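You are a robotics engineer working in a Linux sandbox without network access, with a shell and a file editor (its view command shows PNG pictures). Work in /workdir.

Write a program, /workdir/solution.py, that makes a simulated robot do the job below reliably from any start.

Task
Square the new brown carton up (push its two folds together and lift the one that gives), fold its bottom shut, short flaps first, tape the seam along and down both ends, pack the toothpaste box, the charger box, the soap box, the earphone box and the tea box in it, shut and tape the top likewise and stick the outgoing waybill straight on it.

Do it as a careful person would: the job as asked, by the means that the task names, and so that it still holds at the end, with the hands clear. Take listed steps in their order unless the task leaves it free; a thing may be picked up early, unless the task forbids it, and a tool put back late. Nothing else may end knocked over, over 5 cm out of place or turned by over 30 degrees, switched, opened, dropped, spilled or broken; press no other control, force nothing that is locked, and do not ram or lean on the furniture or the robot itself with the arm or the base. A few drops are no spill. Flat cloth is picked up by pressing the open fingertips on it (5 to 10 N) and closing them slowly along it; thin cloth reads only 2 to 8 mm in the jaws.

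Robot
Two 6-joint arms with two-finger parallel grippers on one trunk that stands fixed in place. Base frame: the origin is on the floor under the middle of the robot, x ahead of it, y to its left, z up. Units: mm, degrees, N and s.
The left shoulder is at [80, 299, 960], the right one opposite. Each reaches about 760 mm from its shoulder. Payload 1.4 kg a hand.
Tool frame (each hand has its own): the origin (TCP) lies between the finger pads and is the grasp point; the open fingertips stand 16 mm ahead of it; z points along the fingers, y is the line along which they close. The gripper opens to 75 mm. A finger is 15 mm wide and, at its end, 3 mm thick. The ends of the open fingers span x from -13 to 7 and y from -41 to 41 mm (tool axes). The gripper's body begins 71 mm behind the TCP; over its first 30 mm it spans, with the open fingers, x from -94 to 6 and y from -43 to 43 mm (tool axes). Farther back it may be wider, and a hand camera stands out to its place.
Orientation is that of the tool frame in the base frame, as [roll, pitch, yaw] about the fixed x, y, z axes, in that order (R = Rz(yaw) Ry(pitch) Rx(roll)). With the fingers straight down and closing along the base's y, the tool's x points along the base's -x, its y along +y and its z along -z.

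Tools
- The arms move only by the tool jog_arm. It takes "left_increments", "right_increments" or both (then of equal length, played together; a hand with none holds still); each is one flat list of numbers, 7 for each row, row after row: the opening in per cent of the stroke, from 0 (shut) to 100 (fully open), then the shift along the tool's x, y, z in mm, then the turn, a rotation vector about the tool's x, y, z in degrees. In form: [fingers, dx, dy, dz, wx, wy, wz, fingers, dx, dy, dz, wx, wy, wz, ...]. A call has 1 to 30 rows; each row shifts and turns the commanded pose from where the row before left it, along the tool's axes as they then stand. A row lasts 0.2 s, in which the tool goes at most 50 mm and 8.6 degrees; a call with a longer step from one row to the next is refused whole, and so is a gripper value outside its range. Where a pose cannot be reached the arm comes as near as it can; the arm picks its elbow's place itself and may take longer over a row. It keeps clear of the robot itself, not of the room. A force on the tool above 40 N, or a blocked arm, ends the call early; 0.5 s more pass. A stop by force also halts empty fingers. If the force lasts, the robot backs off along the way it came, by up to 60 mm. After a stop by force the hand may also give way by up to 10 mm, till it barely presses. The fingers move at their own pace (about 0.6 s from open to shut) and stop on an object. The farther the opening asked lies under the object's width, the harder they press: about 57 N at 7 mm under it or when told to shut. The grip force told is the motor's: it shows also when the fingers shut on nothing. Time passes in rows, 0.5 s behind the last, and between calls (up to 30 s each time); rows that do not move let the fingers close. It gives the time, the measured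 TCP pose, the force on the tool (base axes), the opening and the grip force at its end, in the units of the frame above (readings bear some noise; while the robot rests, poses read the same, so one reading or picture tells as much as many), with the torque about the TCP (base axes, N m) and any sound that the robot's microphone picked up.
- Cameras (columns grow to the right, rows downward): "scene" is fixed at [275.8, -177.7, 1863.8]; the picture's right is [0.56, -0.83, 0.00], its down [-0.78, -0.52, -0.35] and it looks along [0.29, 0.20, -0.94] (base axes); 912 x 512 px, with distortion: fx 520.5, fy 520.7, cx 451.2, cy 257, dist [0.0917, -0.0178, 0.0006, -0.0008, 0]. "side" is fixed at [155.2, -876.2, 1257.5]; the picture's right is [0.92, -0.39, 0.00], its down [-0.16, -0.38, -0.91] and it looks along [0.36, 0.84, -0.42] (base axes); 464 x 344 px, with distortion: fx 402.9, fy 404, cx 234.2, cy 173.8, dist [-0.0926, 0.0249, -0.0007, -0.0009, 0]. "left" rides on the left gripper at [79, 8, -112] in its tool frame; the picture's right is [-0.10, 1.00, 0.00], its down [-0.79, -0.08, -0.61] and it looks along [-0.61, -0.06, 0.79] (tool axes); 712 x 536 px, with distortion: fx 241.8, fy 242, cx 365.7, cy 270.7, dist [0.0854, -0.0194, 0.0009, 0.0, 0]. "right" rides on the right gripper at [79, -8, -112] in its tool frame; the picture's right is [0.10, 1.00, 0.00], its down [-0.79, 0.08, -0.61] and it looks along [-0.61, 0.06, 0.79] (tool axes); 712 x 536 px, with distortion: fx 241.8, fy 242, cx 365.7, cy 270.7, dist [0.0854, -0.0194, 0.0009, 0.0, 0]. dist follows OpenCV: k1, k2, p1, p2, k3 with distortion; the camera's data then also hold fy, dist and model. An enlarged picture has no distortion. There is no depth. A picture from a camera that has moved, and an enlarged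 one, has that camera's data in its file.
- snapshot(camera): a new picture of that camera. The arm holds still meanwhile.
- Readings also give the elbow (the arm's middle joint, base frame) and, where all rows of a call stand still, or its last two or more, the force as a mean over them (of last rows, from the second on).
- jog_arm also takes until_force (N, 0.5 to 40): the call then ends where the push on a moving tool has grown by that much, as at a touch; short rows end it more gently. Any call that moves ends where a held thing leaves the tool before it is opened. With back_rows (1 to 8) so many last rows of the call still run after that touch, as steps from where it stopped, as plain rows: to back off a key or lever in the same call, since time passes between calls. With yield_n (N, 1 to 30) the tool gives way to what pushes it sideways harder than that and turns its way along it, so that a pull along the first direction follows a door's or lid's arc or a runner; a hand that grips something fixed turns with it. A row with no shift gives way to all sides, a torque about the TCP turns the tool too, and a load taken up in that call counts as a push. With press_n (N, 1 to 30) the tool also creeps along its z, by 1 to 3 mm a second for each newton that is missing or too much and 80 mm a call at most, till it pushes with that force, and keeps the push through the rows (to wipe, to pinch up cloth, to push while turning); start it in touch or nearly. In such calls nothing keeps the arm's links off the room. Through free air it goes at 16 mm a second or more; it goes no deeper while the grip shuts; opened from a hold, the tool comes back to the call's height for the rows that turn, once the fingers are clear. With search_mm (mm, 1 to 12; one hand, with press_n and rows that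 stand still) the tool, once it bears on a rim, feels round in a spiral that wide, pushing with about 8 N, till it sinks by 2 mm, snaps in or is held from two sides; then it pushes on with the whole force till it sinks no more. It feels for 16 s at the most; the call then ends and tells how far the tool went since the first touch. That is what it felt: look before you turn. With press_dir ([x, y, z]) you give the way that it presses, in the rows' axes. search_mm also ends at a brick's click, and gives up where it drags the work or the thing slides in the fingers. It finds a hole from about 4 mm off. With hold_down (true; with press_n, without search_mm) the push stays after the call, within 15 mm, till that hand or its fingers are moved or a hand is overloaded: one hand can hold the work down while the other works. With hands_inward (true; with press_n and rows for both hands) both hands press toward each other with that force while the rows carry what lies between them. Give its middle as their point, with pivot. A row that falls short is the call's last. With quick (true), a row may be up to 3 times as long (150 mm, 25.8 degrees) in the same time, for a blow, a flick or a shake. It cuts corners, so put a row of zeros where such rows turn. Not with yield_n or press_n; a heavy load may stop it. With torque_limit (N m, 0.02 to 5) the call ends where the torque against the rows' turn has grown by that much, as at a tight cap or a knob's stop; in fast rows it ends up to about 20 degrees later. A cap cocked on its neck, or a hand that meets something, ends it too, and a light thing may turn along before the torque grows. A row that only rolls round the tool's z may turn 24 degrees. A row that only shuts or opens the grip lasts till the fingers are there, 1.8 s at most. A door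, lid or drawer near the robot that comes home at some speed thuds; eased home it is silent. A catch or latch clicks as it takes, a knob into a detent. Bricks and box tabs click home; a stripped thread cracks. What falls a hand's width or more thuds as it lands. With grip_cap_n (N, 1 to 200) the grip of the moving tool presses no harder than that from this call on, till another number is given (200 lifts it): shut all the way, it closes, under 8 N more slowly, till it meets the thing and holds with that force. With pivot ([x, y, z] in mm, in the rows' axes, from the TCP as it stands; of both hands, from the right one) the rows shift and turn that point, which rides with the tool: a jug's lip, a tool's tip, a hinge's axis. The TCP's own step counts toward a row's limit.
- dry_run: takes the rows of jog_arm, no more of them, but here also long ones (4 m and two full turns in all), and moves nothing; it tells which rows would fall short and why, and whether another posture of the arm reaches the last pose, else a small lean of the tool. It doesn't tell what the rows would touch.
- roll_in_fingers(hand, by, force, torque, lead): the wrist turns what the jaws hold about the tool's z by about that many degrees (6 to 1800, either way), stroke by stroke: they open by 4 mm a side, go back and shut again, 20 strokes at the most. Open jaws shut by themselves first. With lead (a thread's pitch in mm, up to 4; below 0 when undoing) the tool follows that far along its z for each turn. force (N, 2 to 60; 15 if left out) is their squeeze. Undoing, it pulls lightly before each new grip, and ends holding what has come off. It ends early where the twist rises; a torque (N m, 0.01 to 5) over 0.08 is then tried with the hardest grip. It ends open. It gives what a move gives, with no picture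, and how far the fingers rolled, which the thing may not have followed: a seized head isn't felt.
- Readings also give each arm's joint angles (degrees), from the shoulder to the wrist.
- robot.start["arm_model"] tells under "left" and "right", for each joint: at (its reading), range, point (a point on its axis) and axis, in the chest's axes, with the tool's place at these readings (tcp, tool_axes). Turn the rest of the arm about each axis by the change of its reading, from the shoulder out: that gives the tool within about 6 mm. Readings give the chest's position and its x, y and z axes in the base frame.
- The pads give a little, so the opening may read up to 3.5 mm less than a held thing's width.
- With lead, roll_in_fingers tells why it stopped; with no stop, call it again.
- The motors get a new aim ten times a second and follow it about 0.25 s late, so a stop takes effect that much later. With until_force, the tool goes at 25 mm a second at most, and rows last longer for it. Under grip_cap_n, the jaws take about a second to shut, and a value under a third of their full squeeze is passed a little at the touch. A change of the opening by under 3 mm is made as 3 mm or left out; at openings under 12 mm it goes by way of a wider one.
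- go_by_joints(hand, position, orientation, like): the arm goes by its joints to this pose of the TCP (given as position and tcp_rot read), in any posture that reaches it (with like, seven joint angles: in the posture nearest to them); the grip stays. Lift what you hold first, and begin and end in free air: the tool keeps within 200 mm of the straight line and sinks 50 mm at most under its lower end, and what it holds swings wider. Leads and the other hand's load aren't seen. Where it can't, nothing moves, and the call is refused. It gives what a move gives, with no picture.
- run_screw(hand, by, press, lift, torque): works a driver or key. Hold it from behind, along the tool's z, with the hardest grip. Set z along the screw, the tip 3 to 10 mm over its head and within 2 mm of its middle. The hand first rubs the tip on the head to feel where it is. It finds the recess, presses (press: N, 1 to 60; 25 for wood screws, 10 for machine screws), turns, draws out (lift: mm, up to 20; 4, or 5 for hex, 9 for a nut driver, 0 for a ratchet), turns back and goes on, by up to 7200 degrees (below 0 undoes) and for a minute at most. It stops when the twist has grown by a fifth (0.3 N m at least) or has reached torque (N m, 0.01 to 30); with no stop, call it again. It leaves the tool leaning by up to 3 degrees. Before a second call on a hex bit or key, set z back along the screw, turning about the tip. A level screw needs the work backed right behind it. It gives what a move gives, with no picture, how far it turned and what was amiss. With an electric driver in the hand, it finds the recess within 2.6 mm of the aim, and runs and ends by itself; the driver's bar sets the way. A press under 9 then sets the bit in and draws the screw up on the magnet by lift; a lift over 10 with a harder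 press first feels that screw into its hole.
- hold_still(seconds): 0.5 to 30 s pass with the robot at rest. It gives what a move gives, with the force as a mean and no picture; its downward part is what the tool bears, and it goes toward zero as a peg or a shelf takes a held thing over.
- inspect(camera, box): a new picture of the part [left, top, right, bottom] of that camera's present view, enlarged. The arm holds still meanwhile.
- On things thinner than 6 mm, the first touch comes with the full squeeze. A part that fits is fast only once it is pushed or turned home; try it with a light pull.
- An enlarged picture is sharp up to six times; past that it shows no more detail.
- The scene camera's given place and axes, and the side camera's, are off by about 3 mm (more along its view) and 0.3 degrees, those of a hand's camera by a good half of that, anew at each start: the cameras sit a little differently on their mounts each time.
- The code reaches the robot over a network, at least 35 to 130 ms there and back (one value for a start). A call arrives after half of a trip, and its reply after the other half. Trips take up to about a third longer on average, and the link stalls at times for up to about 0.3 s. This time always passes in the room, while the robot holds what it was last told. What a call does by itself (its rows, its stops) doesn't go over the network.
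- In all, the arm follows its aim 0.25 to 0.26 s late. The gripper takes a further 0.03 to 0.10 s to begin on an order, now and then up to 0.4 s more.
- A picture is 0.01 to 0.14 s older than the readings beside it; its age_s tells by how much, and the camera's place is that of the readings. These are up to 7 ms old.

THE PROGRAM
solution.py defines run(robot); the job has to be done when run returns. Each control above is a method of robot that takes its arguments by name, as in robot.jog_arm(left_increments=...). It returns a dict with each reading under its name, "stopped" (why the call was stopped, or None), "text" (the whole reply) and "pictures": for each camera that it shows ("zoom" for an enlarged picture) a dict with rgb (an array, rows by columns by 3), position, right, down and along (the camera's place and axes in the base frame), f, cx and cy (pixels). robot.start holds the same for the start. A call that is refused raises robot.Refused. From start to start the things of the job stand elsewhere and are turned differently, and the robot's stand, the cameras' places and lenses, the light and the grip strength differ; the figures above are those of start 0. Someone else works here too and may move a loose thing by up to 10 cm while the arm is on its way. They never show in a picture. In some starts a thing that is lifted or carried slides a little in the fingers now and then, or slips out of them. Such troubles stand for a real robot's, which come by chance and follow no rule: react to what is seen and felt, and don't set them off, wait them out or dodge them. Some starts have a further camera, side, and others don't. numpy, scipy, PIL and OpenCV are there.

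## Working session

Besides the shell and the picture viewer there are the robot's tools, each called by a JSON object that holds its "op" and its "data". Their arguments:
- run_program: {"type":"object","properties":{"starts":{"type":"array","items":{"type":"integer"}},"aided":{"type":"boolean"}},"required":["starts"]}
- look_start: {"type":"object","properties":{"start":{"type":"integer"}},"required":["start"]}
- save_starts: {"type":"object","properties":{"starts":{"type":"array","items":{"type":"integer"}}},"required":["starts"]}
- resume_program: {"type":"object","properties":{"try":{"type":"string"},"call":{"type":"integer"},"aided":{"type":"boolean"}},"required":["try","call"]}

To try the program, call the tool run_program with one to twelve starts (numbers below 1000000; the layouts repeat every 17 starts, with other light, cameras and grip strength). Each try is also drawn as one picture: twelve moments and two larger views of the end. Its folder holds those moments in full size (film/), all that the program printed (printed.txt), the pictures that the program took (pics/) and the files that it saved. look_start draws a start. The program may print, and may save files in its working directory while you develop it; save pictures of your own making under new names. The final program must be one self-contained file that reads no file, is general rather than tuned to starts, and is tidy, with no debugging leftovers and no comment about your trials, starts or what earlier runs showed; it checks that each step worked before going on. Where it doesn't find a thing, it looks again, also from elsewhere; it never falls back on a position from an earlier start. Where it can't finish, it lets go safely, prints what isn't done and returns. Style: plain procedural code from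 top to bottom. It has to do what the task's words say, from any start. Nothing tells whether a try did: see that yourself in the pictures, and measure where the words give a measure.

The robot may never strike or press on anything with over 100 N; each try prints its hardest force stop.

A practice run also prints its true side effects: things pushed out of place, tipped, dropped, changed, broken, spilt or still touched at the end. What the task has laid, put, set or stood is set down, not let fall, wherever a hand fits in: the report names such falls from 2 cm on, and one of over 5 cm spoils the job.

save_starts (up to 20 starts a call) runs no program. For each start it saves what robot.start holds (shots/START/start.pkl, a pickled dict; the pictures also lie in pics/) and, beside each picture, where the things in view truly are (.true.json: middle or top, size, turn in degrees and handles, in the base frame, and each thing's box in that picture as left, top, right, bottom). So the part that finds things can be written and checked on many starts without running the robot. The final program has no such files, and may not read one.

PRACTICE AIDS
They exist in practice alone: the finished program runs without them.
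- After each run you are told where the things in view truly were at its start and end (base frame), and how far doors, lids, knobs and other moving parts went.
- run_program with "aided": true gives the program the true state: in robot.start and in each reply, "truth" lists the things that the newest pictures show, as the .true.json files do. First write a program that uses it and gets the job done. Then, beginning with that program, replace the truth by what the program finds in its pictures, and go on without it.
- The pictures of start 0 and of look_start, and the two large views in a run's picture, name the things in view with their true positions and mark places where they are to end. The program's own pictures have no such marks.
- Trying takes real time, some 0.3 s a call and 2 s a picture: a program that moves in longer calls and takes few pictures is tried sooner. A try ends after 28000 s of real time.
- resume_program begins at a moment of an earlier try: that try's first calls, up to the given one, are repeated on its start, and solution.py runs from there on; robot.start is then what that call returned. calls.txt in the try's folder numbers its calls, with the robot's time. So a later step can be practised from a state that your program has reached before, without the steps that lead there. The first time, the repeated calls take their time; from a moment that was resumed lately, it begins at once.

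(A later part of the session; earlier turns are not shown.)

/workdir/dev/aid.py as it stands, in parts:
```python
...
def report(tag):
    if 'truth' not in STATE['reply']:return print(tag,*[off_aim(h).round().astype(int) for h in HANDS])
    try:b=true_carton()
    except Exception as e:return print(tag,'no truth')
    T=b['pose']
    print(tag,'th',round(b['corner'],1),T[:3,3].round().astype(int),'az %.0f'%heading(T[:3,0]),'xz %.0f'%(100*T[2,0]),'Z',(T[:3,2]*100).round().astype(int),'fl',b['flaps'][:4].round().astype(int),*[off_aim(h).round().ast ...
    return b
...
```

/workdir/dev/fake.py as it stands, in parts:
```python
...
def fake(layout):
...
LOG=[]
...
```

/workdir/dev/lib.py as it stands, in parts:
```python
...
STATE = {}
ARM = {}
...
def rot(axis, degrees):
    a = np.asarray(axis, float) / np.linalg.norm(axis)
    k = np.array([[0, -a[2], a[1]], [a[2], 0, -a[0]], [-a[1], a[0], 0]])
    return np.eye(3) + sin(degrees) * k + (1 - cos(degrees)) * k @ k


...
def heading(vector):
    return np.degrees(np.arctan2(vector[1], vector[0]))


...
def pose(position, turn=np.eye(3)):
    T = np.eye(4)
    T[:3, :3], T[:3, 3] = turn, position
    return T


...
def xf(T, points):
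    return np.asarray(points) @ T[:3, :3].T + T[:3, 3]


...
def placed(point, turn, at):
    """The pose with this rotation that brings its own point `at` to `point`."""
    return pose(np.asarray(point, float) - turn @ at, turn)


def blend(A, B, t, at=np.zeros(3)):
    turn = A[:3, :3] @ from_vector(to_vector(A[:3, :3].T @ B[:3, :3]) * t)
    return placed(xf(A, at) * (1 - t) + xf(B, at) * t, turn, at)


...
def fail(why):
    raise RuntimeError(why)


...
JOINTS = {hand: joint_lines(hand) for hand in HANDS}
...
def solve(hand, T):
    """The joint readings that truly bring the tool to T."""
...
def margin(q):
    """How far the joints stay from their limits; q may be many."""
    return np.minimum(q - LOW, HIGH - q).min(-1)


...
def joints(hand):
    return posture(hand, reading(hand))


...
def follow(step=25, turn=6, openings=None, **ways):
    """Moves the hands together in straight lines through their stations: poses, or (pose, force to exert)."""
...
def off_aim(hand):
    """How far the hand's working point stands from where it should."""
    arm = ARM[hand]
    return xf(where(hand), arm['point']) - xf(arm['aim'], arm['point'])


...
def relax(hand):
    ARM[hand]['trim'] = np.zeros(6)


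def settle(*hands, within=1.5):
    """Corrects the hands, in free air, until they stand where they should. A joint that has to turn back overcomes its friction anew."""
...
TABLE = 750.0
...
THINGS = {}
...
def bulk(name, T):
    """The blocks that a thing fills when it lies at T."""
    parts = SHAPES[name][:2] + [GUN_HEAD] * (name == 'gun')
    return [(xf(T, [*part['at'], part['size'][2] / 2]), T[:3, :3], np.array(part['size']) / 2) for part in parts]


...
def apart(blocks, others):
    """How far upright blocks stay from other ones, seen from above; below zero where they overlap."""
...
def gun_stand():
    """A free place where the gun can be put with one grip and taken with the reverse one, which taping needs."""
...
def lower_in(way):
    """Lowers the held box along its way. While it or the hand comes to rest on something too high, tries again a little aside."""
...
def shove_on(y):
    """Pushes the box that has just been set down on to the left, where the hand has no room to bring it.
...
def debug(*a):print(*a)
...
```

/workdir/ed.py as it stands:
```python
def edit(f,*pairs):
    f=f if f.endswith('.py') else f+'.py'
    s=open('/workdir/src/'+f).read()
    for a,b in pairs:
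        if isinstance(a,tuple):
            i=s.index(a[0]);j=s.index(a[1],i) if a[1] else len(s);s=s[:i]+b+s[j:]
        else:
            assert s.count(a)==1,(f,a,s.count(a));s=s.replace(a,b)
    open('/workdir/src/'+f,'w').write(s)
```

```bash
cd /workdir && cat src/c_carton.py src/g_open.py
```

```text
# ---------------------------------------------------------------- the carton's model
# Its frame lies in its middle: x along the long walls, z towards the end that is being worked on.
# Walls and flaps are numbered short +x, short -x, long +y, long -y; flaps 4 to 7 are at the other end.

TABLE = 750.0
LENGTH, WIDTH, BOARD, FLAP = 220.0, 150.0, 3.5, 75.5
HALF_HEIGHT = (47.0, 47.0, 50.5, 50.5)
HALF_SPAN = (WIDTH / 2, WIDTH / 2, LENGTH / 2, LENGTH / 2)
LID = 54.0


def carton(T, corner=90.0, flaps=np.zeros(8)):
    return dict(pose=T, corner=corner, flaps=np.array(flaps, float))


def with_folds(box, flaps, fold):
    folds = box['flaps'].copy()
    folds[list(flaps)] = fold
    return {**box, 'flaps': folds}


def wall_frame(k, corner=90.0):
    """In the middle of a wall's inner face: x along the wall, y outward."""
    half_turn = pose(np.zeros(3), rot(Z, 180 * (k % 2)))
    if k < 2:
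        return half_turn @ pose(LENGTH / 2 * X, rot(Z, corner - 180))
    return half_turn @ pose(rot(Z, corner) @ X * WIDTH / 2)


def flap_frame(k, fold, corner=90.0):
    """In the middle of a flap's crease, on its inner face: x along the crease, y outward, z to its edge."""
    end = pose(np.zeros(3), rot(Y, 180 * (k // 4)))
    return wall_frame(k % 4, corner) @ end @ pose(HALF_HEIGHT[k % 4] * Z, rot(X, fold))


def panels(box):
    """The four walls and eight flaps, as blocks."""
    found = []
    for k in range(4):
        T = box['pose'] @ wall_frame(k, box['corner'])
        found.append((xf(T, Y * BOARD / 2), T[:3, :3], np.array([HALF_SPAN[k], BOARD / 2, HALF_HEIGHT[k]])))
    for k in range(8):
        T = box['pose'] @ flap_frame(k, box['flaps'][k], box['corner'])
        found.append((xf(T, [0, BOARD / 2, FLAP / 2]), T[:3, :3], np.array([HALF_SPAN[k % 4] - 2.5, BOARD / 2, FLAP / 2])))
    return found


CUBE = np.array([[i, j, k] for i in (-1, 1) for j in (-1, 1) for k in (-1, 1)], float)


def corners(blocks):
    return np.array([middle + (CUBE * half) @ turn.T for middle, turn, half in blocks])


def seam_heading(box):
    return heading(box['pose'][:3, 0])


def is_upright(box):
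    return box['pose'][2, 2] > 0.9


def footprint(box):
    """The upright block that holds the whole carton."""
    turn = rot(Z, seam_heading(box))
    points = corners(panels(box)).reshape(-1, 3) @ turn
    return turn @ (points.max(0) + points.min(0)) / 2, turn, np.ptp(points, axis=0) / 2


def set_down(box, spot, turn, lift=0.0):
    """The carton turned thus, with its middle over the spot and its lowest point `lift` over the table."""
    lowest = corners(panels({**box, 'pose': pose(np.zeros(3), turn)}))[..., 2].min()
    return {**box, 'pose': pose([spot[0], spot[1], TABLE + lift - lowest], turn)}


def on_face(frame, turn, at, tip):
    """The tool pose with this rotation whose fingertip rests on a panel's outer face, at its point (x, z)."""
    reach = np.abs(frame[:3, 1] @ turn) @ [7.5, 2.5, 0]
    return placed(xf(frame, [at[0], BOARD + reach, at[1]]), turn, tip)


# ---------------------------------------------------------------- handling the carton

def left_fold():
    """On the table under the lying carton's left fold: y points along the long walls, away from the carton."""
    box = STATE['carton']
    return pose(box['pose'][:3, 3] * [1, 1, 0] + TABLE * Z, rot(Z, seam_heading(box) - 90)) @ shift(0, (LENGTH + WIDTH * cos(box['corner'])) / 2)


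def at_left_fold(F, pitch, aside, slide, up, roll=35):
    return F @ placed([aside, -slide, up], rot(Y, -pitch) @ rot(X, -roll) @ lean(), TIP - 3 * Y)


def site_of(box):
    return np.r_[box['pose'][:2, 3], seam_heading(box)]


def drag_carton(site, span):
    """Slides the carton to a site under two fingertips, which press on its top this far from its middle."""
    box = STATE['carton']
    top = corners(panels(box))[..., 2].max() - 1
    stations = 2 + int(np.abs(site - site_of(box)) @ [1, 1, 2] / 60)
    frames = [pose([*at[:2], top], rot(Z, at[2] - 90)) for at in np.linspace(site_of(box), site, stations)]
    options = [(inward, tilt, ahead) for inward in (0, 30, 60) for tilt in (0, 10, 20, 30, 40) for ahead in (-30, 0, 30)]
    ways, other = {}, None
    for hand in HANDS:
        tries = np.array([[placed(xf(F, [ahead, span * SIDE[hand], 0]), lean(-inward * SIDE[hand], tilt), TIP) for F in frames]
                          for inward, tilt, ahead in options])
        scores = rate(hand, np.concatenate([shift(z=25) @ tries[:, :1], tries], 1), surroundings('carton'), 0)
        ways[hand] = choose('press on the carton', tries, np.minimum(scores, 20) + [sin(o[0]) * o[1] / 4 - abs(o[2]) / 10 for o in options])
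    bring({hand: shift(z=25) @ ways[hand][0] for hand in HANDS}, 0)
    if carton_moved():
        return drag_carton(site, span)
    follow(10, **{hand: [way[0], (way[0], -8 * Z)] for hand, way in ways.items()})
    for k in [*range(1, stations), -1, -1]:
        if k < 0 and max(np.linalg.norm(off_aim(hand)) for hand in HANDS) < 10:
            break
        follow(10, **{hand: (way[k], 2.5 * unit(way[k][:3, 3] - way[k - 1][:3, 3]) - 8 * Z) for hand, way in ways.items()})
        for hand in HANDS:
            trim(hand, Z, 0.7, turning=False)
        report('dragged')
    for hand in HANDS:
        relax(hand)
    follow(10, **{hand: [way[-1], lifted(hand, 45, way[-1])] for hand, way in ways.items()})
    STATE['carton'] = moved(box, site, 1, 0, 0)


def move_carton(site, span, within=40):
    """Drags the carton until it stands at the site. It turns less than the fingertips do."""
    for _ in range(4):
        off = site - site_of(STATE['carton'])
        if np.abs(off) @ [1, 1, 3] < within:
            return
        drag_carton(site + off * [0, 0, 0.2], span)
        withdraw()
    fail('the carton does not slide')


def flat_site():
    return np.array([max(375, STATE['front'] + 90), 10, 90])


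def working_room():
    """The part of the table that the carton and the left hand at its fold need."""
    x, y, _ = flat_site()
    return [block([x + 15, y, TABLE], 0, [310, 400, 10]), block([x, y + 190, TABLE], 0, [130, 150, 10])]


def slide_flat_carton():
    """Slides the flat carton to where both arms are strong, square to the robot."""
    now, best = site_of(STATE['carton']), flat_site()
    sites = [best + [x, y, seam] for x in range(-10, 61, 10) for y in range(-30, 61, 10) for seam in (-5, 0, 5)]

    def sheet(site):
        return [block([*site[:2], TABLE], site[2], [374, 252, 10])]

    site = choose('lay the carton', sites, [50 + min(20, room_for(sheet(site))) + min(0, room_for(sheet((site + now) / 2)))
                                            - np.abs(site - best) @ [0.4, 0.2, 1] for site in sites])
    move_carton(site, 115, 32)


def push_folds_together(force, roll):
    """Squeezes the flat carton between the shut fingers and lifts it until it gives."""
    F = left_fold()
    along, free = F[:3, 1], surroundings('carton')

    def right_at(pitch, aside, slide, angle, up=0):
        place = [aside, -slide - LENGTH - 3 - WIDTH * cos(angle), 140 * sin(angle) + up]
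        return F @ placed(place, rot(Y, -pitch) @ rot(X, 3 + angle / 6) @ lean(), TIP + 3 * Y)

    options = [(pitch, aside) for pitch in (0, 8, 16, 24, 32) for aside in (0, -15, 15)]
    cost = np.array([pitch / 4 + abs(aside) / 5 for pitch, aside in options])
    low = choose('reach the left fold', options, np.minimum(15, rate(
        'left', [[at_left_fold(F, *o, slide, 0) for slide in (-10, 60)] for o in options], free, 0) + 12) - cost + 12)
    high = choose('reach the right fold', options, np.minimum(15, rate(
        'right', [[right_at(*o, 8, 0), right_at(*o, 60, 100)] for o in options], free, 0) + 6) - cost + 12)

    def left(slide, up, push=None, down=0):
        T = at_left_fold(F, *low, slide, up + table['left'], roll)
        return T if push is None else (T, -push * along - down * Z)

    def right(slide, angle, up, push=None, down=0):
        T = right_at(*high, slide, angle, up + table['right'])
        return T if push is None else (T, push * along - down * Z)

    def width():
        return (xf(where('left'), TIP) - xf(where('right'), TIP)) @ along

    table = {'left': 0, 'right': 0}
    bring({'left': left(-22, 22), 'right': right(20, 0, 22)}, 0)
    if carton_moved():
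        return
    table = touch_down(left=left(-22, 0), right=right(20, 0, 0))
    follow(6, left=[left(-22, 3), left(-8, 3), left(-8, 3, 0, 4), left(0, 3, 6, 4)],
           right=[right(20, 0, 2), right(7, 0, 2), right(7, 0, 0, 0, 3), right(0, 0, 0, 6, 4)])
    gave = False
    if off_aim('left')[2] < 5.5:
        follow(10, left=left(0, 3, force, 4), right=right(0, 0, 0, min(force, 17), 0.6 * force))
    if off_aim('left')[2] < 9 and off_aim('left') @ along > -28:
        flat = width()
        follow(6, left=left(0, 28, force), right=right(0, 0, 0, min(force, 17), 0.6 * force))
        report('left up')
        if off_aim('left') @ along > -35:
            follow(8, left=[left(0, 28, force), left(0, 8, 15)], right=[right(0, 6, 6, min(force, 18)), right(0, 22, 4, 15)])
            report('right up %.0f' % (flat - width()))
            gave = flat - width() > 8
    STATE['otherwise'] = [STATE['carton'], set_down({**STATE['carton'], 'corner': 45}, xf(F, [0, -60 - (LENGTH + WIDTH * cos(45)) / 2, 0]), STATE['carton']['pose'][:3, :3])]
    if gave:
        stations = [(32, 10), (45, 7), (62, 6), (80, 5), (95, 5)]
        follow(10, left=[left(0, 4, push, 1) for _, push in stations], right=[right(0, angle, 0, push) for angle, push in stations])
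        follow(12, left=[left(0, 16, 5), left(60, 16, 5)], right=[right(0, 95, 0, 5), right(60, 95, 0, 5)])
        report('open')
        follow(12, left=[left(60, 16, 2), left(55, 16), left(40, 20), left(20, 45)],
               right=[right(60, 75, 0, 2), right(60, 55, 0), right(60, 30, 0), right(85, 30, 45)])
        STATE['carton'] = STATE['otherwise'][1]
    else:
        debug('again push')
        follow(10, left=[left(0, 3, 4, 2), left(-15, 20)], right=[right(0, 0, 0, 4, 2), right(15, 0, 20)])
    withdraw(corner=30)


def bend_past_square():
    """Takes the raised fold between the open fingers and bends the walls well past square, since they spring back."""
    F, box = left_fold(), STATE['carton']
    along, free, corner = F[:3, 1], surroundings('carton'), box['corner']

    def right_at(pitch, angle, up=0, back=0):
        place = [0, -back - LENGTH - 3 - WIDTH * cos(angle), 138 * sin(angle) - 1 + up]
        return F @ placed(place, rot(Y, -pitch) @ rot(X, 24) @ lean(), TIP - 20 * Y)

    pitches = [0, 8, 16, 24, 32]
    low = choose('reach the left fold', pitches, rate('left', [[at_left_fold(F, p, 0, -12, 0)] for p in pitches], free, 0) + 10)
    high = choose('reach the right fold', pitches, rate('right', [[right_at(p, a) for a in (corner, 90, 135)] for p in pitches], free, 40))
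    bring({'left': at_left_fold(F, low, 0, -24, 22), 'right': right_at(high, corner, 30, 10)}, {'left': 0, 'right': 53})
    if carton_moved():
        return
    table = touch_down(left=at_left_fold(F, low, 0, -24, 0))['left']
    follow(10, left=[at_left_fold(F, low, 0, slide, table + 4) for slide in (-24, -8)], right=right_at(high, corner, 0, 8))
    STATE['otherwise'] = [box]
    follow(10, left=[(at_left_fold(F, low, 0, 0, table + 3), -4 * along - 3 * Z)],
           right=[(right_at(high, angle), 3 * along - np.clip(angle - 55, 0, 42) / 6 * Z) for angle in np.linspace(corner, 100, 4)])
    report('square')
    follow(20, left=[at_left_fold(F, low, 0, -20, 8), at_left_fold(F, low, 0, -70, 70)])
    STATE['carton'] = set_down({**box, 'corner': 125}, xf(F, [0, -70, 0]), box['pose'][:3, :3])
    park('left')
    follow(10, right=[(right_at(high, angle), -3 * Z) for angle in (110, 120, 130, 138)])
    report('over')
    wait(10)
    follow(10, right=[right_at(high, angle, 5) for angle in (125, 110, 95, 80)] + [right_at(high, 80, 50)])
    STATE['carton'] = set_down({**box, 'corner': 85}, xf(F, [0, -116, 0]), box['pose'][:3, :3])
    withdraw(corner=15)


def square_up():
    for force, roll in ((21, 38), (23, 35), (23, 41), (26, 38), (26, 32), (28, 40), (28, 35), (26, 36)):
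        if STATE['carton']['corner'] < 20:
            slide_flat_carton()
            push_folds_together(force, roll)
        if 20 <= STATE['carton']['corner'] < 72:
            bend_past_square()
        if STATE['carton']['corner'] >= 72:
            return
    fail('the carton does not open')


def work_site():
    """Where the carton is folded and taped, and its heading: there the arms need not cross while the gun goes round it."""
    return np.array([max(405, STATE['front'] + 95), -50, 141])


def moved(box, site, share, roll, lift):
    """The carton when it has gone this share of the way to a site, rolled about its length and lifted."""
    now = site_of(box)
    x, y, seam = now + (site - now) * share
    return set_down(box, (x, y), rot(Z, seam) @ rot(X, roll) @ rot(Z, -now[2]) @ box['pose'][:3, :3], lift)


def stand_up(last_bend):
    """Pinches the upper flap of the lying carton and stands it up at the work site. Bending the flap in eases a high reach."""
    box, site = STATE['carton'], work_site()
    if is_upright(box):
        return
    way = [moved(box, site, *step) for step in ((0, 0, 0), (0, 12, 6), (0.2, 25, 22), (0.5, 45, 26))]
    standing = moved(box, site, 1, 90, 0)
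    edge = pose(xf(standing['pose'], [0, WIDTH / 2, 0]) * [1, 1, 0] + TABLE * Z, rot(Z, site[2]))
    way += [{**box, 'pose': edge @ pose(lift * Z, rot(X, -tilt)) @ inv(edge) @ standing['pose']} for tilt, lift in ((18, 20), (18, 0), (10, 0), (3, 0))]
    bends = (-16, -6, 0, 0, 0, 0, last_bend / 2, last_bend)

    def pinching(slant, flip, aside):
        grip = pose([aside, BOARD / 2, 52], rot(Y, slant) @ axes(-Z, flip * Y))
        poses = [b['pose'] @ flap_frame(3, bend, b['corner']) @ grip for b, bend in zip(way, bends)]
        poses[0][:3, 3] = (box['pose'] @ flap_frame(3, box['flaps'][3], box['corner']) @ grip)[:3, 3]
        return [poses[0] @ shift(z=-60)] + poses + [pose(poses[-1][:3, 3] + 62 * Z, rot(edge[:3, 0], -12) @ poses[-1][:3, :3])]

    options = [(slant, flip, aside) for slant in range(-15, 61, 15) for flip in (1, -1) for aside in (-75, -50, -25, 0)]
    scores = rate('right', [pinching(*o) for o in options], surroundings('carton'), 37)
    poses = pinching(*choose('pinch the flap', options, np.minimum(scores, 20) + [o[2] / 15 for o in options]))
    travel('right', poses[0], surroundings(), 50)
    settle('right')
    if carton_moved():
        return stand_up(last_bend)
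    follow(15, right=poses[1])
    fingers(5, right=0)
    report('pinched %.1f' % finger_gap('right'))
    check_pinch('right')
    STATE['otherwise'] = [box, standing]
    follow(12, 4, right=poses[2:6])
    report('up')
    settle('right', within=4)
    follow(8, 3, right=poses[6:9])
    report('down')
    fingers(4, right=25)
    follow(15, openings={'right': 70}, right=poses[9])
    STATE['carton'] = standing
    withdraw(corner=4)
    if not is_upright(STATE['carton']):
        fail('the carton does not stand')


def lay_down():
    """Squeezes the standing carton between two fingertips and tips it away from the robot, on to its side.

    The tips hold only while they stand nearly square to the walls, so they keep their slant and spin as the carton rolls.
    """
    box = STATE['carton']
    C = box['pose']
    rolls = (0, 12, 26, 42, 58, 74, 88)
    way = [moved(box, site_of(box), 0, roll, 5 * sin(2 * roll))['pose'] for roll in rolls]
    ways, pushes = {}, {}
    for k, hand in enumerate(HANDS):
        spot = xf(wall_frame(k, box['corner']), [-50 * SIDE[hand], BOARD + 2, -24])
        pushes[hand] = -(C @ wall_frame(k, box['corner']))[:3, 1]
        slants = [cos(15) * pushes[hand] + sin(15) * C[:3, :3] @ [0, -sin(pitch), -cos(pitch)] for pitch in range(20, 101, 10)]
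        tries = np.array([[placed(xf(T, spot), axes(along, rot(C[:3, 0], spin + min(roll, 52)) @ Z), TIP) for roll, T in zip(rolls, way)]
                          for along in slants for spin in range(0, 360, 15)])
        ends = pose(-30 * pushes[hand]) @ tries[:, [0, -1]]
        ways[hand] = choose('take the carton by its ends', tries, overall(*(rate(hand, poses, surroundings('carton'), 0) for poses in (tries, ends))))

    def holding(k, inward, force=0):
        return {hand: (pose(inward * pushes[hand]) @ ways[hand][k], force * pushes[hand]) for hand in HANDS}

    bring({hand: T for hand, (T, _) in holding(0, -25).items()}, 0)
    if carton_moved():
        return lay_down()
    report('near')
    STATE['otherwise'] = [box, moved(box, site_of(box), 0, 90, 0)]
    follow(6, **holding(0, 2))
    follow(8, **holding(0, 4, 9))
    report('squeezed')
    for k in range(1, len(rolls)):
        follow(10, 4, **holding(k, 4, 9))
        for hand in HANDS:
            trim(hand, pushes[hand], 0.5, turning=False)
        report('rolled')
    for hand in HANDS:
        relax(hand)
    follow(8, **holding(-1, 0))
    follow(12, **holding(-1, -30))
    STATE['carton'] = STATE['otherwise'][1]
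    withdraw()


def lay_on_side():
    """Lays the carton down with its open end towards the robot; from then on that is the end that is worked on."""
    site = np.array([max(430, STATE['front'] + 115), 0, 90])
    if is_upright(STATE['carton']):
        move_carton(site, 80)
        lay_down()
    if is_upright(STATE['carton']):
        fail('the carton does not tip over')
    move_carton(site, 80, 75)
    box = STATE['carton']
    STATE['carton'] = carton(box['pose'] @ pose(np.zeros(3), rot(X, 180)), 180 - box['corner'], box['flaps'][[4, 5, 7, 6, 0, 1, 3, 2]])
    STATE['flipped'] = True
```

```bash
cd /workdir && cat t24.py t35.py dg.py full.py res.py build.py && cat dev/fake.py
```

```text
import sys; sys.path.insert(0,'/workdir/dev')
from fake import *
import traceback
for L in map(int,sys.argv[1:]):
    r=fake(L);out=[]
    lib.width=None
    def sq():
        slide_flat_carton()
        push_folds_together(21,38)
        F=left_fold();STATE['carton']=set_down({**STATE['carton'],'corner':45},xf(F,[0,-60-(LENGTH+WIDTH*cos(45))/2,0]),STATE['carton']['pose'][:3,:3])
        bend_past_square();STATE['carton']['corner']=88
    for k,(name,f,*a) in enumerate(STEPS):
        if k==0: continue
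        if k==3: f=sq
        t=time.process_time();LOG.clear()
        try: f(*a)
        except RuntimeError as e: out.append(f'{k}:FAIL {e} {LOG}');break
        except Exception: out.append(traceback.format_exc()[-600:]);break
        low=[l for l in LOG if int(l.split(':')[1])<3 and not l.startswith('enter')]
        if any(l.startswith("drag") for l in LOG):out.append(str(LOG))
        if low or (k==2 and LOG):out.append(f'{k}:{low}'+('*' if k==2 else ''))

    print(L,round(r.t),*out,flush=True)
import sys; sys.path.insert(0,'/workdir/dev')
from off import *
rest('129_start84/s12')
print(ARM['left']['errors'])
def marg(T):
    q=solve('left',T);m=np.minimum(q-LOW,HIGH-q);return f'{m.min():.0f}(j{m.argmin()+1}{"L" if (q-LOW)[m.argmin()]==m.min() else "H"})'
for site in ((405,-50,141),(420,-50,141),(425,-58,141),(420,-35,141),(420,-50,133),(420,-50,149)):
    STATE['carton']=set_down(STATE['carton'],site[:2],rot(Z,site[2]))
    way = [STATE['carton']['pose'] @ placed([s, 31, z - HALF_HEIGHT[0]], rot(X, 14) @ rot(Y, -slant) @ lean(spin=180), TIP)
           for s, z, slant in ((-32, 54, -14), (-58, 52, -27), (-58, 18, -27), (-42, 18, -18), (-26, 18, -9))]
    print(site,'shove',*map(marg,way))
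    for name in SLOTS:
        grips,scores=packing_grips(name);k=np.argmax(scores);lib.choose=lambda w,o,s:o[int(np.argmax(s))]
        ARM['left']['held']=held_balls(name,grips[k]);w=way_in(in_slot(name)@grips[k],60)
        print('    ',name[:5],round(scores[k]),*map(marg,w))
import sys,glob,re
for d in sorted(glob.glob('runs/%s_start*'%sys.argv[1])):
    if len(sys.argv)>2 and d.split('start')[1] not in sys.argv[2:]:continue
    step='';out=[];last=None;n=0
    for i,l in enumerate(open(d+'/log.txt')):
        if l.startswith('STEP'):step=l.split()[1]
        if l.startswith(('again','cut short','Stopped','Traceback')):
            t=l.strip().split('Not done')[0][:150]
            if (step,t)==last:n+=1;continue
            if n:out[-1]+=f' x{n+1}'
            n=0;last=(step,t);out.append(f'  [{step}] L{i+1} {t}')
    print(d);print('\n'.join(out))
import sys; sys.path.insert(0,'/workdir/dev')
from aid import *
def run(robot):
    quiet(robot,lambda:lib.run(robot))
# res.py RUN STEP -> writes solution.py that resumes the job at that step, prints the call number
import sys,re
run,k=sys.argv[1],int(sys.argv[2]);last=sys.argv[3] if len(sys.argv)>3 else '99'
open('/workdir/solution.py','w').write(f'''import sys; sys.path.insert(0,'/workdir/dev')
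from aid import *
def run(robot):
    restore(robot,'{run}/s{k}');lib.STEPS=STEPS[:{last}]
    quiet(robot,lambda:lib.run(robot,{k}))
''')
t=float(re.findall(r'saved s%d at ([\d.]+)'%k,open(f'/workdir/runs/{run}/log.txt').read())[-1])
L=[l.split() for l in open(f'/workdir/runs/{run}/calls.txt')]
print([' '.join(l) for l in L if abs(float(l[1])-t)<0.06])
import glob,sys,re
s=''.join(open(f).read() for f in sorted(glob.glob('/workdir/src/*.py'))).rstrip()+'\n'
open('/workdir/dev/lib.py','w').write(s+"\n\ndef debug(*a):print(*a)\ndef debug_limit(*a):pass\ndef debug_inside():pass\ndef debug_gun(g,a,b):print('  aside',a,round(b,2))\ndef debug_sounds():\n    n=STATE.get('told',0);STATE['told']=len(STATE['heard']);return [h[6:] for h in STATE['heard'][n:]]\n")
f=''.join(l for l in s.splitlines(True) if not re.match(r"\s*(debug\w*\(|report\(|save\(|STATE\['(parts|flipped|gun)'\] = )",l))
f=f.replace("def run(robot, first=0):\n    if not first:\n        begin(robot)\n    for k, (name, *step) in list(enumerate(STEPS))[first:]:","def run(robot):\n    begin(robot)\n    for k, (name, *step) in enumerate(STEPS):")
compile(f,'final','exec');open('/workdir/dev/final.py','w').write(f)
if len(sys.argv)>1: open('/workdir/solution.py','w').write(f)
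print(f.count('\n'),'lines')
from off import *
import copy
LAY=pickle.load(open('/workdir/dev/layouts.pkl','rb'))
GUNS={}
class Fake:
    class Refused(Exception):pass
    def __init__(s):
        s.T={h:PARKED[h].copy() for h in HANDS};s.gap={h:75. for h in HANDS};s.t=0;s.n=0;s.width={h:2.6 for h in HANDS};s.start=s.reply()
    def reply(s):
        r=dict(stopped=None,text='',clock=s.t)
        for h in HANDS:
            T=links(h,ARM[h]['q'])[1] if h in ARM and s.n else s.T[h]
            r.update({h+'_position':T[:3,3],h+'_tcp_rot':Rotation.from_matrix(T[:3,:3]).as_euler('xyz',degrees=True),h+'_finger_gap':s.gap[h],h+'_contact_force':np.zeros(3),h+'_grip_force':0})
        return r
    def jog_arm(s,**k):
        s.n+=1
        for h in HANDS:
            if h+'_increments' in k:
                r=np.reshape(k[h+'_increments'],(-1,7));s.gap[h]=max(r[-1,0]*.75,s.width[h]);n=len(r)
        s.t+=.2*n+.6;return s.reply()
    def hold_still(s,seconds):s.t+=seconds;return s.reply()
def fake(layout):
    STATE.clear();ARM.clear();THINGS.clear();r=Fake();begin(r);L=copy.deepcopy(LAY[layout])
    THINGS.update(L['things']);STATE.update(walls=L['walls'],front=L['front'],left=L['left'],carton=flat_carton(*L['flat']))
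    if 'gun' not in THINGS:THINGS['gun']=pose([L['front']+60,L['flat'][1]-300,TABLE])
    lib.report=lambda tag:None;lib.save=lambda n:0;lib.print=lambda *a:None
    lib.find_carton=lambda *a,**k:0
    lib.carton_moved=lambda:False
    def ft(name,hand):r.width[hand]=SHAPES[name][0]['size'][1]-1.5
    lib.find_thing=ft
    def lg(hand,o,f=lib.__dict__.setdefault('_let_go',lib.let_go)):r.width[hand]=2.6;f(hand,o)
    lib.let_go=lg
    lib.search_near=lambda n,v:(1,THINGS[n])
    lib.looks_alike=lambda *a:1
    lib.touch_down=lambda **p:(follow(**p),{h:0 for h in p})[1]
    lib.look=lambda *a,**k:None
    lib.seen_grip=lambda g,l:g
    lib.see_label=lambda v,T,l:T
    lib.heard=lambda s,n:s=='rip'
    LOG.clear();lib.choose=quiet_choose
    return r
LOG=[]
def quiet_choose(what,options,scores):
    b=int(np.argmax(scores));LOG.append(f'{what.split()[0]}:{scores[b]:.0f}')
    if scores[b]<-2:fail('no room to '+what)
    return options[b]
```

```bash
cd /workdir && python dg.py 129 && grep -n "STEP 11" -A45 runs/129_start82/log.txt | cut -c1-200 && cat dev/aid.py | head -80
```

```text
runs/129_start82
  [8] L135 again pick
  [11] L236 again lower x2
  [11] L239 again: the left arm cannot reach [449. -53. 888.]
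  [15] L325 again: the left arm cannot reach [418. -25. 856.]
runs/129_start83
  [21] L455 again: the waybill does not come off the feeder
  [22] L480 cut short: 19 stopped in row 11 (right hand): the arm was blocked (hand on something outside); the commanded pose is now the measured one
  [22] L481 again: stopped in row 11 (right hand): the arm was blocked (hand on something outside); the commanded pose is now the measured one
runs/129_start84
  [1] L13 cut short: 75 stopped in row 9 (right hand): the held thing left the tool; the commanded pose is now the measured one
  [1] L14 again: stopped in row 9 (right hand): the held thing left the tool; the commanded pose is now the measured one
  [11] L233 again pick
  [11] L240 again lower
  [12] L257 again: the left arm cannot reach [418. -87. 790.]
  [13] L278 again lower x2
  [13] L281 again: the left arm cannot reach [431. -95. 850.]
  [13] L293 again lower x4
  [14] L312 again pick
  [14] L326 again lower x2
  [14] L329 again: the left arm cannot reach [ 444. -115.  843.]
  [14] L337 again pick
  [14] L344 again lower x4
  [15] L367 again pick x5
  [15] L397 again lower
  [19] L467 cut short: 41 stopped in row 3 (right hand): the force on the tool passed its limit at 46 N (the readings are from after the stop); the commanded pose
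  [19] L468 again: stopped in row 3 (right hand): the force on the tool passed its limit at 46 N (the readings are from after the stop); the commanded pose is now
  [20] L551 cut short: 5 ["right hand out of reach, approached as far as the arm can: row 1 (row 1: the arm can't take that pose from this posture; short by 0.0 m
  [21] L562 again: the waybill does not come off the feeder x4
  [21] L601 Stopped: the waybill does not come off the feeder. 
runs/129_start85
  [15] L300 cut short: 26 stopped in row 5 (left hand): the held thing left the tool; the commanded pose is now the measured one
  [15] L301 again: stopped in row 5 (left hand): the held thing left the tool; the commanded pose is now the measured one
  [15] L320 again lower
  [21] L483 again: the waybill does not come off the feeder
runs/129_start86
  [6] L99 cut short: 6 stopped in row 2 (left hand): the arm was blocked; the commanded pose is now the measured one
  [6] L100 again: stopped in row 2 (left hand): the arm was blocked; the commanded pose is now the measured one
  [6] L101 cut short: 8 ['left hand out of reach, approached as far as the arm can: row 12 (row 12: joint 4 at its end (1 is at the shoulder); short by 11.0 mm a
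  [21] L485 again: the waybill does not come off the feeder
runs/129_start87
  [14] L279 again pick
runs/129_start88

runs/129_start89
  [13] L260 again pick
226:STEP 11 pack the toothpaste box
227-  near toothpaste box 0.63 [-1.  6.] -1
228-  near toothpaste box 0.62 [-0.  1.] 1
229-pack a box 10 (0, 81)
230-  near toothpaste box 0.5 [ 0. -3.] -1
231-  alike 0.98 1290.0
232-  alike 0.94 1255.0
233-  gap 39.6 [-2.  -0.8 -0.5]
234-above th 90.7 [400 -55 802] az 141 xz -0 Z [  0   0 100] fl [1 0 1 1] [ 2 -2  2] [-1  1  1] give 10 5
235-in th 90.7 [417 -68 825] az 141 xz 22 Z [ 17 -14  98] fl [1 0 1 1] [ 32 -31  74] [-1  1  1] give 52 4
236-again lower
237-in th 90.7 [383 -36 836] az 140 xz 34 Z [ 26 -22  94] fl [1 0 1 1] [ 5 -2 58] [-2  1  1] give 97 4
238-again lower
239-again: the left arm cannot reach [449. -53. 888.]
240-  found [393. -37.] 137.7 90.1 [ 0.  0.  0.  0. 90. 90. 90. 90.] 0.95
241-rest th 90.7 [392 -39 802] az 138 xz -0 Z [  0   0 100] fl [-1 -1  1  1] [-1 -1  5] [-2  2  1] give 0 4
242-  near toothpaste box 0.63 [3. 5.] 1
243-  near toothpaste box 0.61 [-1. -0.] -1
244-pack a box 10 (1, 81)
245-  near toothpaste box 0.58 [ 0. -1.] -1
246-  alike 0.87 813.0
247-  alike 0.86 713.0
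248-  gap 39.6 [ 0.4 -0.5 -0.4]
249-above th 90.7 [393 -39 803] az 138 xz -0 Z [  0   0 100] fl [-1 -1  1  1] [ 0 -1  0] [-2  2  1] give 7 3
250-in th 90.7 [392 -39 803] az 138 xz 0 Z [  1   0 100] fl [-1 -1  1  1] [-1  1  1] [-2  2  1] give 25 3
251-out th 90.7 [393 -39 803] az 138 xz -0 Z [  0   0 100] fl [-1 -1  1  1] [-2  3 18] [-2  2  1] give 8 3
252-  found [392. -37.] 137.6 90.1 [ 0.  0.  0.  0. 90. 90. 90. 90.] 0.96
253-rest th 90.7 [392 -39 802] az 138 xz -0 Z [  0   0 100] fl [-1 -1  1  1] [-2 -3  4] [-2  2  1] give 5 3
254-inside ('too', [-21, -37, 19], 1, 0)
255-saved s12 at 880.8
256-STEP 12 pack the charger box
257-  near charger box 0.66 [2. 0.] 1
258-  near charger box 0.67 [0. 0.] 0
259-pack a box 6 (1, 11)
260-  near charger box 0.67 [-0. -1.] -1
261-  alike 0.95 233.0
262-  alike 0.93 211.0
263-  gap 51.5 [ 1.4  0.8 -0.8]
264-above th 90.7 [392 -39 802] az 138 xz 0 Z [  0   0 100] fl [-1 -1  1  1] [0 1 0] [-3  2  1] give 16 3
265-in th 90.7 [392 -39 803] az 138 xz -0 Z [  0   0 100] fl [-1 -1  1  1] [-2  1  1] [-3  2  1] give 23 3
266-shoved th 90.7 [392 -39 803] az 137 xz 0 Z [  0   0 100] fl [-1 -1  1  1] [ 2 -2  0] [-3  2  1] give 24 3
267-out th 90.7 [392 -39 802] az 137 xz -0 Z [  0   0 100] fl [-1 -1  1  1] [-1  0 13] [-3  2  1] give 6 3
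268-  found [393. -37.] 137.9 90.0 [ 0.  0.  0.  0. 90. 90. 90. 90.] 0.98
269-rest th 90.7 [392 -39 802] az 137 xz -0 Z [  0   0 100] fl [-1 -1  1  1] [-3  1  4] [-3  2  1] give 4 3
270-inside ('too', [-21, -37, 19], 2, 0) ('cha', [21, 30, 17], 4, 4)
271-saved s13 at 944.8
from lib import *
import lib, pickle, time
from PIL import Image
np.set_printoptions(precision=1,suppress=True,linewidth=170)
ERR16={'left':np.array([0.02,0.13,0.12,-0.37,-0.12,-0.43,-2.,0.09,-0.53]),'right':np.array([0.43,0.36,-0.42,0.25,0.94,-1.0,0.32,0.8,0.])}
TR={}
def truths(cams=('scene','side')):
    seen={}
    for c in cams:
        try: seen.update({t['name']:t for t in STATE['robot'].snapshot(camera=c)['truth']})
        except STATE['robot'].Refused: pass
    TR.update(seen);return seen
def true_carton():
    """in the frame whose z points to the bottom end (or the top, once STATE['flipped']), x towards the left wall"""
    t=truths();n='new brown carton';get=lambda s:t.get((n+' '+s).strip())
    sides=['left','right','back','front']
    P=[get('left wall'),get('right wall'),get('back wall'),get('')]+[get(f'{s} {e} flap') for e in('bottom','top') for s in sides]
    old=STATE.get('true flaps',np.zeros(8));fl=np.array([p['now'] if p else o for p,o in zip(P[4:],old)]);STATE['true flaps']=fl
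    th=P[0]['now'] if P[0] else P[1]['now'] if P[1] else 180-P[2]['now'] if P[2] else STATE.get('true corner',90.);STATE['true corner']=th
    # x to the left wall, z to the bottom: y points from the back wall to the front wall
    order=[0,1,3,2];P=[P[4*j+i] for j in range(3) for i in order];fl=fl[[0,1,3,2,4,5,7,6]]
    C=np.array([b[0] for b in panels(carton(np.eye(4),th,fl))]);k=[i for i,p in enumerate(P) if p]
    A=C[k];B=np.array([P[i]['centre'] for i in k])
    R=Rotation.align_vectors(B-B.mean(0),A-A.mean(0))[0].as_matrix();T=pose(B.mean(0)-R@A.mean(0),R)
    if STATE.get('flipped'):T=T@pose([0,0,0],rot(X,180));th=180-th;fl=fl[[4,5,7,6,0,1,3,2]]
    return carton(T,th,fl)
def report(tag):
    if 'truth' not in STATE['reply']:return print(tag,*[off_aim(h).round().astype(int) for h in HANDS])
    try:b=true_carton()
    except Exception as e:return print(tag,'no truth')
    T=b['pose']
    print(tag,'th',round(b['corner'],1),T[:3,3].round().astype(int),'az %.0f'%heading(T[:3,0]),'xz %.0f'%(100*T[2,0]),'Z',(T[:3,2]*100).round().astype(int),'fl',b['flaps'][:4].round().astype(int),*[off_aim(h).round().astype(int) for h in HANDS],'give',*[int(np.linalg.norm(ARM[h]['sent'][:3,3]-reading(h)[:3,3])) for h in HANDS],*debug_sounds())
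    return b
def fake_find():
    b=report('seen');T=b['pose'];az=heading(T[:3,0]);R=rot(Z,-az)@T[:3,:3]
    a=np.degrees(np.arctan2(R[2,1],R[1,1]));STATE['carton']=set_down(b,T[:2,3],rot(Z,az)@rot(X,90*round(a/90)));return STATE['carton']
def hook():
    lib.report=report;lib.save=save;lib.debug_gun=debug_gun;lib.debug_inside=lambda:'truth' in STATE['reply'] and inside()
def debug_gun(grip,a,b):
    t='-'
    if 'truth' in STATE['reply']:
        C=inv(true_carton()['pose']);g=TR.get('blue tape gun');c,h=xf(C,g['centre'])[1]-1,xf(C,g['handles'][0])[1]
        t='roll %.0f roller %.0f'%(h+(c-h)*1.3,h+(c-h)*2.45)
    print('  aside',a,round(b,2),'| seen y %.0f'%(a+xf(inv(STATE['carton']['pose'])@where('right')@inv(grip),ROLLER)[1]),'true',t)
def save(name='state'):
    STATE.pop('last views',None)
    for v in STATE['whole'].values():v.pop('tint',None)
    pickle.dump((ARM,THINGS,{k:v for k,v in STATE.items() if k not in('robot','reply')}),open(name+'.pkl','wb'));print('saved',name,'at',STATE['reply']['clock'])
def restore(robot,path):
    begin(robot);hook();a,t,s=pickle.load(open('/workdir/runs/'+path+'.pkl','rb'));ARM.update(a);THINGS.update(t);STATE.update(s)
    for h in HANDS:ARM[h].setdefault('lag',np.zeros(6))
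def _proj(c,P):
    q=(np.atleast_2d(P)-c['position'])@np.array([c['right'],c['down'],c['along']]).T
    return q[:,:2]/q[:,2:]*c['f']+[c['cx'],c['cy']]
def shots(name,P,r=200,cams=('side',)):
    for cam in cams:
        c=STATE.setdefault('cams',{}).get(cam)
        if c is None:c=STATE['cams'][cam]=STATE['robot'].snapshot(camera=cam)['pictures'][cam]
        u=_proj(c,P)[0];k=r*c['f']/np.linalg.norm(np.array(P)-c['position']);H,W=c['rgb'].shape[:2]
        p=STATE['robot'].inspect(camera=cam,box=[int(v) for v in(max(0,u[0]-k),max(0,u[1]-k),min(W,u[0]+k),min(H,u[1]+k))])['pictures']['zoom']
        Image.fromarray(p['rgb']).save(f'{name}_{cam}.png')
def check_things():
    tr=truths();o=[]
    for n,T in THINGS.items():
        k={'gun':'blue tape gun','feeder':'outgoing waybill'}.get(n,n);at={'gun':[93.9,16.4,0],'feeder':[-36,0,0]}.get(n,[0,0,0])
        if k in tr:o+=[n[:5],np.r_[(xf(T,at)-tr[k]['centre'])[:2],wrap(heading(T[:,0])-tr[k]['yaw']-90*(n=='feeder'),180)].round().astype(int)]
    print(*o)
def check_gun(grip):
    g=truths(('scene','side','right')).get('blue tape gun');G=where('right')@inv(grip)
    if g:print('   gun true-model (gun axes)',G[:3,:3].T@(g['centre']-xf(G,[93.9,16.4,29])),g.get('tilt'))
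def snap(name,cam):
    Image.fromarray(STATE['robot'].snapshot(camera=cam)['pictures'][cam]['rgb']).save(name+'.png')
def ends(tag='',hands=(('left',1),('right',-1))):
    C=STATE['carton']['pose']
    for hand,s in hands:
        target=xf(C,[112*s,0,20])
        turns=[lean(heading(-s*C[:3,0])+o,t,sp) for o in range(-60,61,15) for t in (30,40,50,60,70) for sp in range(-180,180,30)]
        poses=np.array([placed(target-d*R@SIGHT,R,CAMERA_AT) for R in turns for d in (200,240)])
        sc=rate(hand,poses[:,None],surroundings(),75)
        k=np.argmax(np.minimum(sc,10)+20*((poses[:,:3,:3]@SIGHT)@(-s*C[:3,0])))
```

```bash
cd /workdir && cat > e1.py <<'EOF'
from ed import edit
edit('l_label',("for dip in range(15, 66, 5) for roll","for dip in range(30, 66, 5) for roll"),
 ("abs(skew) / 6 + dip / 10 + abs(roll) / 4","abs(skew) / 6 + abs(dip - 40) / 5 + abs(roll) / 4"))
edit('b_arm',("def lifted(hand, by, T=None):",'''def reaching(hand, T):
    """The joint readings for T. At a joint's limit the fingers lean a little away from the shoulder."""
    point = ARM[hand]['point']
    pivot = np.cross(xf(T, point) - JOINTS[hand][0][0], Z)
    for angle in range(9):
        q = solve(hand, placed(xf(T, point), rot(pivot, angle) @ T[:3, :3], point))
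        if margin(q) > 0:
            return q
    return solve(hand, T)


def lifted(hand, by, T=None):'''),
 ("q = solve(hand, blend(arm['aim'], T, t, arm['point']))","q = reaching(hand, blend(arm['aim'], T, t, arm['point']))"),
 ("gain * (solve(hand, free) - joints(hand))","gain * (reaching(hand, free) - joints(hand))"),
 ("error = solve(hand, arm['aim']) - joints(hand)","error = reaching(hand, arm['aim']) - joints(hand)"),
 ("    end = solve(hand, T)\n","    end = reaching(hand, T)\n"))
edit('g_open',("    return np.array([max(405, STATE['front'] + 95), -50, 141])","    farther = max(0, STATE['front'] - 310)\n    return np.array([405 + farther, farther - 50, 141])"))
edit('k_pack',(("def lower_in(way):","def shove_on(y):"),'''def lower_in(way):
    """Lowers the held box along its way. When it or the hand comes to rest on something too high, tries again a little aside."""
    stations, start = [blend(A, B, t) for A, B in zip(way, way[1:]) for t in (0, 0.5)] + way[-1:], 1
    for k, aside in enumerate((0 * X, 7 * X, -7 * X, 6 * Y, -6 * Y, 0 * X)):
        poses = list(pose(STATE['carton']['pose'][:3, :3] @ aside) @ stations)
        for n in range(start, len(poses)):
            follow(9 if n < 11 else 6, 4, left=poses[n])
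            if off_aim('left')[2] > (10 if n < 9 else 12 + 6 * k):
                break
            if n in (2, 4, 8, 10) and off_aim('left')[2] < 12:
                settle('left', within=2.5)
        else:
            report('in')
            return poses[::2]
        report('stuck')
        debug('again lower', n)
        relax('left')
        start = max(n - 6, 0)
        follow(10, 4, left=poses[start:n + 1][::-1])
    return fail('a box does not go into the carton')


'''))
EOF
python e1.py && python build.py && cat > t36.py <<'EOF'
import sys; sys.path.insert(0,'/workdir/dev')
from fake import *
for L in range(17):
    r=fake(L);S=gun_stand();F=THINGS['feeder'];lab=xf(F,[[x,y,75] for x in(-83,-53) for y in (-30,0,30)])
    def d(T):
        P=xf(T,[[x,y,0] for x in (20,42,62) for y in(-40,0,40)]);return np.linalg.norm((P[:,None]-lab)[...,:2],axis=2).min().round()
    print(L,'front',round(STATE['front']),'feeder',F[:2,3].round(),round(heading(F[:3,0])),'stand',S[:2,3],round(heading(S[:3,0])),LOG,'label dist stand',d(S),'home',d(THINGS['gun']))
EOF
python t36.py
```

```text
2444 lines
0 front 312 feeder [ 579. -435.] 21 stand [ 380. -420.] 60 ['take:12', 'turn:23'] label dist stand 64.0 home 133.0
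1 front 260 feeder [ 573. -395.] -5 stand [ 320. -400.] 50 ['take:12', 'turn:15'] label dist stand 100.0 home 83.0
2 front 308 feeder [ 416. -387.] 3 stand [ 560. -340.] 70 ['take:12', 'turn:18'] label dist stand 176.0 home 106.0
3 front 220 feeder [ 347. -493.] -4 stand [ 500. -480.] 60 ['take:12', 'turn:26'] label dist stand 180.0 home 139.0
4 front 224 feeder [ 421. -427.] 12 stand [ 560. -240.] -80 ['take:12', 'turn:16'] label dist stand 196.0 home 91.0
5 front 172 feeder [ 376. -455.] 0 stand [ 520. -440.] 70 ['take:-0', 'turn:26'] label dist stand 167.0 home 68.0
6 front 272 feeder [ 389. -490.] 7 stand [ 520. -300.] -90 ['take:12', 'turn:26'] label dist stand 181.0 home 113.0
7 front 180 feeder [ 506. -430.] -13 stand [ 260. -420.] 80 ['take:3', 'turn:23'] label dist stand 120.0 home 157.0
8 front 172 feeder [ 310. -364.] 5 stand [ 540. -360.] 70 ['take:-0', 'turn:20'] label dist stand 255.0 home 55.0
9 front 152 feeder [ 253. -442.] 4 stand [ 480. -440.] 60 ['take:-1', 'turn:26'] label dist stand 258.0 home 123.0
10 front 264 feeder [ 493. -441.] -1 stand [ 320. -420.] 50 ['take:12', 'turn:19'] label dist stand 23.0 home 111.0
11 front 220 feeder [ 391. -430.] 26 stand [ 540. -380.] 70 ['take:12', 'turn:23'] label dist stand 195.0 home 89.0
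12 front 220 feeder [ 426. -505.] 0 stand [ 540. -300.] -80 ['take:12', 'turn:26'] label dist stand 175.0 home 61.0
13 front 264 feeder [ 414. -420.] 12 stand [ 560. -340.] 70 ['take:12', 'turn:18'] label dist stand 197.0 home 109.0
14 front 216 feeder [ 426. -405.] 0 stand [ 560. -360.] 80 ['take:12', 'turn:10'] label dist stand 157.0 home 76.0
15 front 220 feeder [ 492. -475.] 5 stand [ 260. -280.] -80 ['take:12', 'turn:26'] label dist stand 152.0 home 113.0
16 front 304 feeder [ 526. -405.] 0 stand [ 340. -400.] 50 ['take:12', 'turn:8'] label dist stand 33.0 home 77.0
```

```bash
cd /workdir && cat > e1.py <<'EOF'
from ed import edit
edit('j_tape',("""        others = box + bulk('feeder', THINGS['feeder'])
        scores[k] = min(scores[k], apart(blocks, others), x.min() - STATE['front'] + 20, y.min() - THINGS['feeder'][1, 3] + 80)
""","""        fingers_room = [(xf(places[k], 42 * X), places[k][:3, :3], np.array([50, 70, 0]))]
        scores[k] = min(scores[k], apart(blocks, box + feeder), 8 + apart(fingers_room, feeder[1:]) / 3,
                        x.min() - STATE['front'] + 20, y.min() - THINGS['feeder'][1, 3] + 80)
"""),
("    places = [pose([x, y, TABLE], rot(Z, yaw)) for x in range(220, 561, 20)","    feeder = bulk('feeder', THINGS['feeder'])\n    places = [pose([x, y, TABLE], rot(Z, yaw)) for x in range(220, 561, 20)"))
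EOF
python e1.py && python build.py && python t36.py
```

```text
2446 lines
0 front 312 feeder [ 579. -435.] 21 stand [ 380. -420.] 60 ['take:12', 'turn:22'] label dist stand 64.0 home 133.0
1 front 260 feeder [ 573. -395.] -5 stand [ 320. -400.] 50 ['take:12', 'turn:15'] label dist stand 100.0 home 83.0
2 front 308 feeder [ 416. -387.] 3 stand [ 560. -340.] 70 ['take:12', 'turn:18'] label dist stand 176.0 home 106.0
3 front 220 feeder [ 347. -493.] -4 stand [ 500. -480.] 60 ['take:12', 'turn:26'] label dist stand 180.0 home 139.0
4 front 224 feeder [ 421. -427.] 12 stand [ 560. -240.] -80 ['take:12', 'turn:16'] label dist stand 196.0 home 91.0
5 front 172 feeder [ 376. -455.] 0 stand [ 520. -440.] 70 ['take:-0', 'turn:26'] label dist stand 167.0 home 68.0
6 front 272 feeder [ 389. -490.] 7 stand [ 520. -300.] -90 ['take:12', 'turn:26'] label dist stand 181.0 home 113.0
7 front 180 feeder [ 506. -430.] -13 stand [ 260. -420.] 80 ['take:3', 'turn:23'] label dist stand 120.0 home 157.0
8 front 172 feeder [ 310. -364.] 5 stand [ 540. -360.] 70 ['take:-0', 'turn:20'] label dist stand 255.0 home 55.0
9 front 152 feeder [ 253. -442.] 4 stand [ 480. -440.] 60 ['take:-1', 'turn:26'] label dist stand 258.0 home 123.0
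10 front 264 feeder [ 493. -441.] -1 stand [ 560. -240.] -70 ['take:12', 'turn:18'] label dist stand 142.0 home 111.0
11 front 220 feeder [ 391. -430.] 26 stand [ 540. -380.] 70 ['take:12', 'turn:23'] label dist stand 195.0 home 89.0
12 front 220 feeder [ 426. -505.] 0 stand [ 540. -300.] -80 ['take:12', 'turn:26'] label dist stand 175.0 home 61.0
13 front 264 feeder [ 414. -420.] 12 stand [ 560. -340.] 70 ['take:12', 'turn:18'] label dist stand 197.0 home 109.0
14 front 216 feeder [ 426. -405.] 0 stand [ 560. -360.] 80 ['take:12', 'turn:10'] label dist stand 157.0 home 76.0
15 front 220 feeder [ 492. -475.] 5 stand [ 260. -280.] -80 ['take:12', 'turn:26'] label dist stand 152.0 home 113.0
16 front 304 feeder [ 526. -405.] 0 stand [ 340. -400.] 50 ['take:12', 'turn:8'] label dist stand 33.0 home 77.0
```

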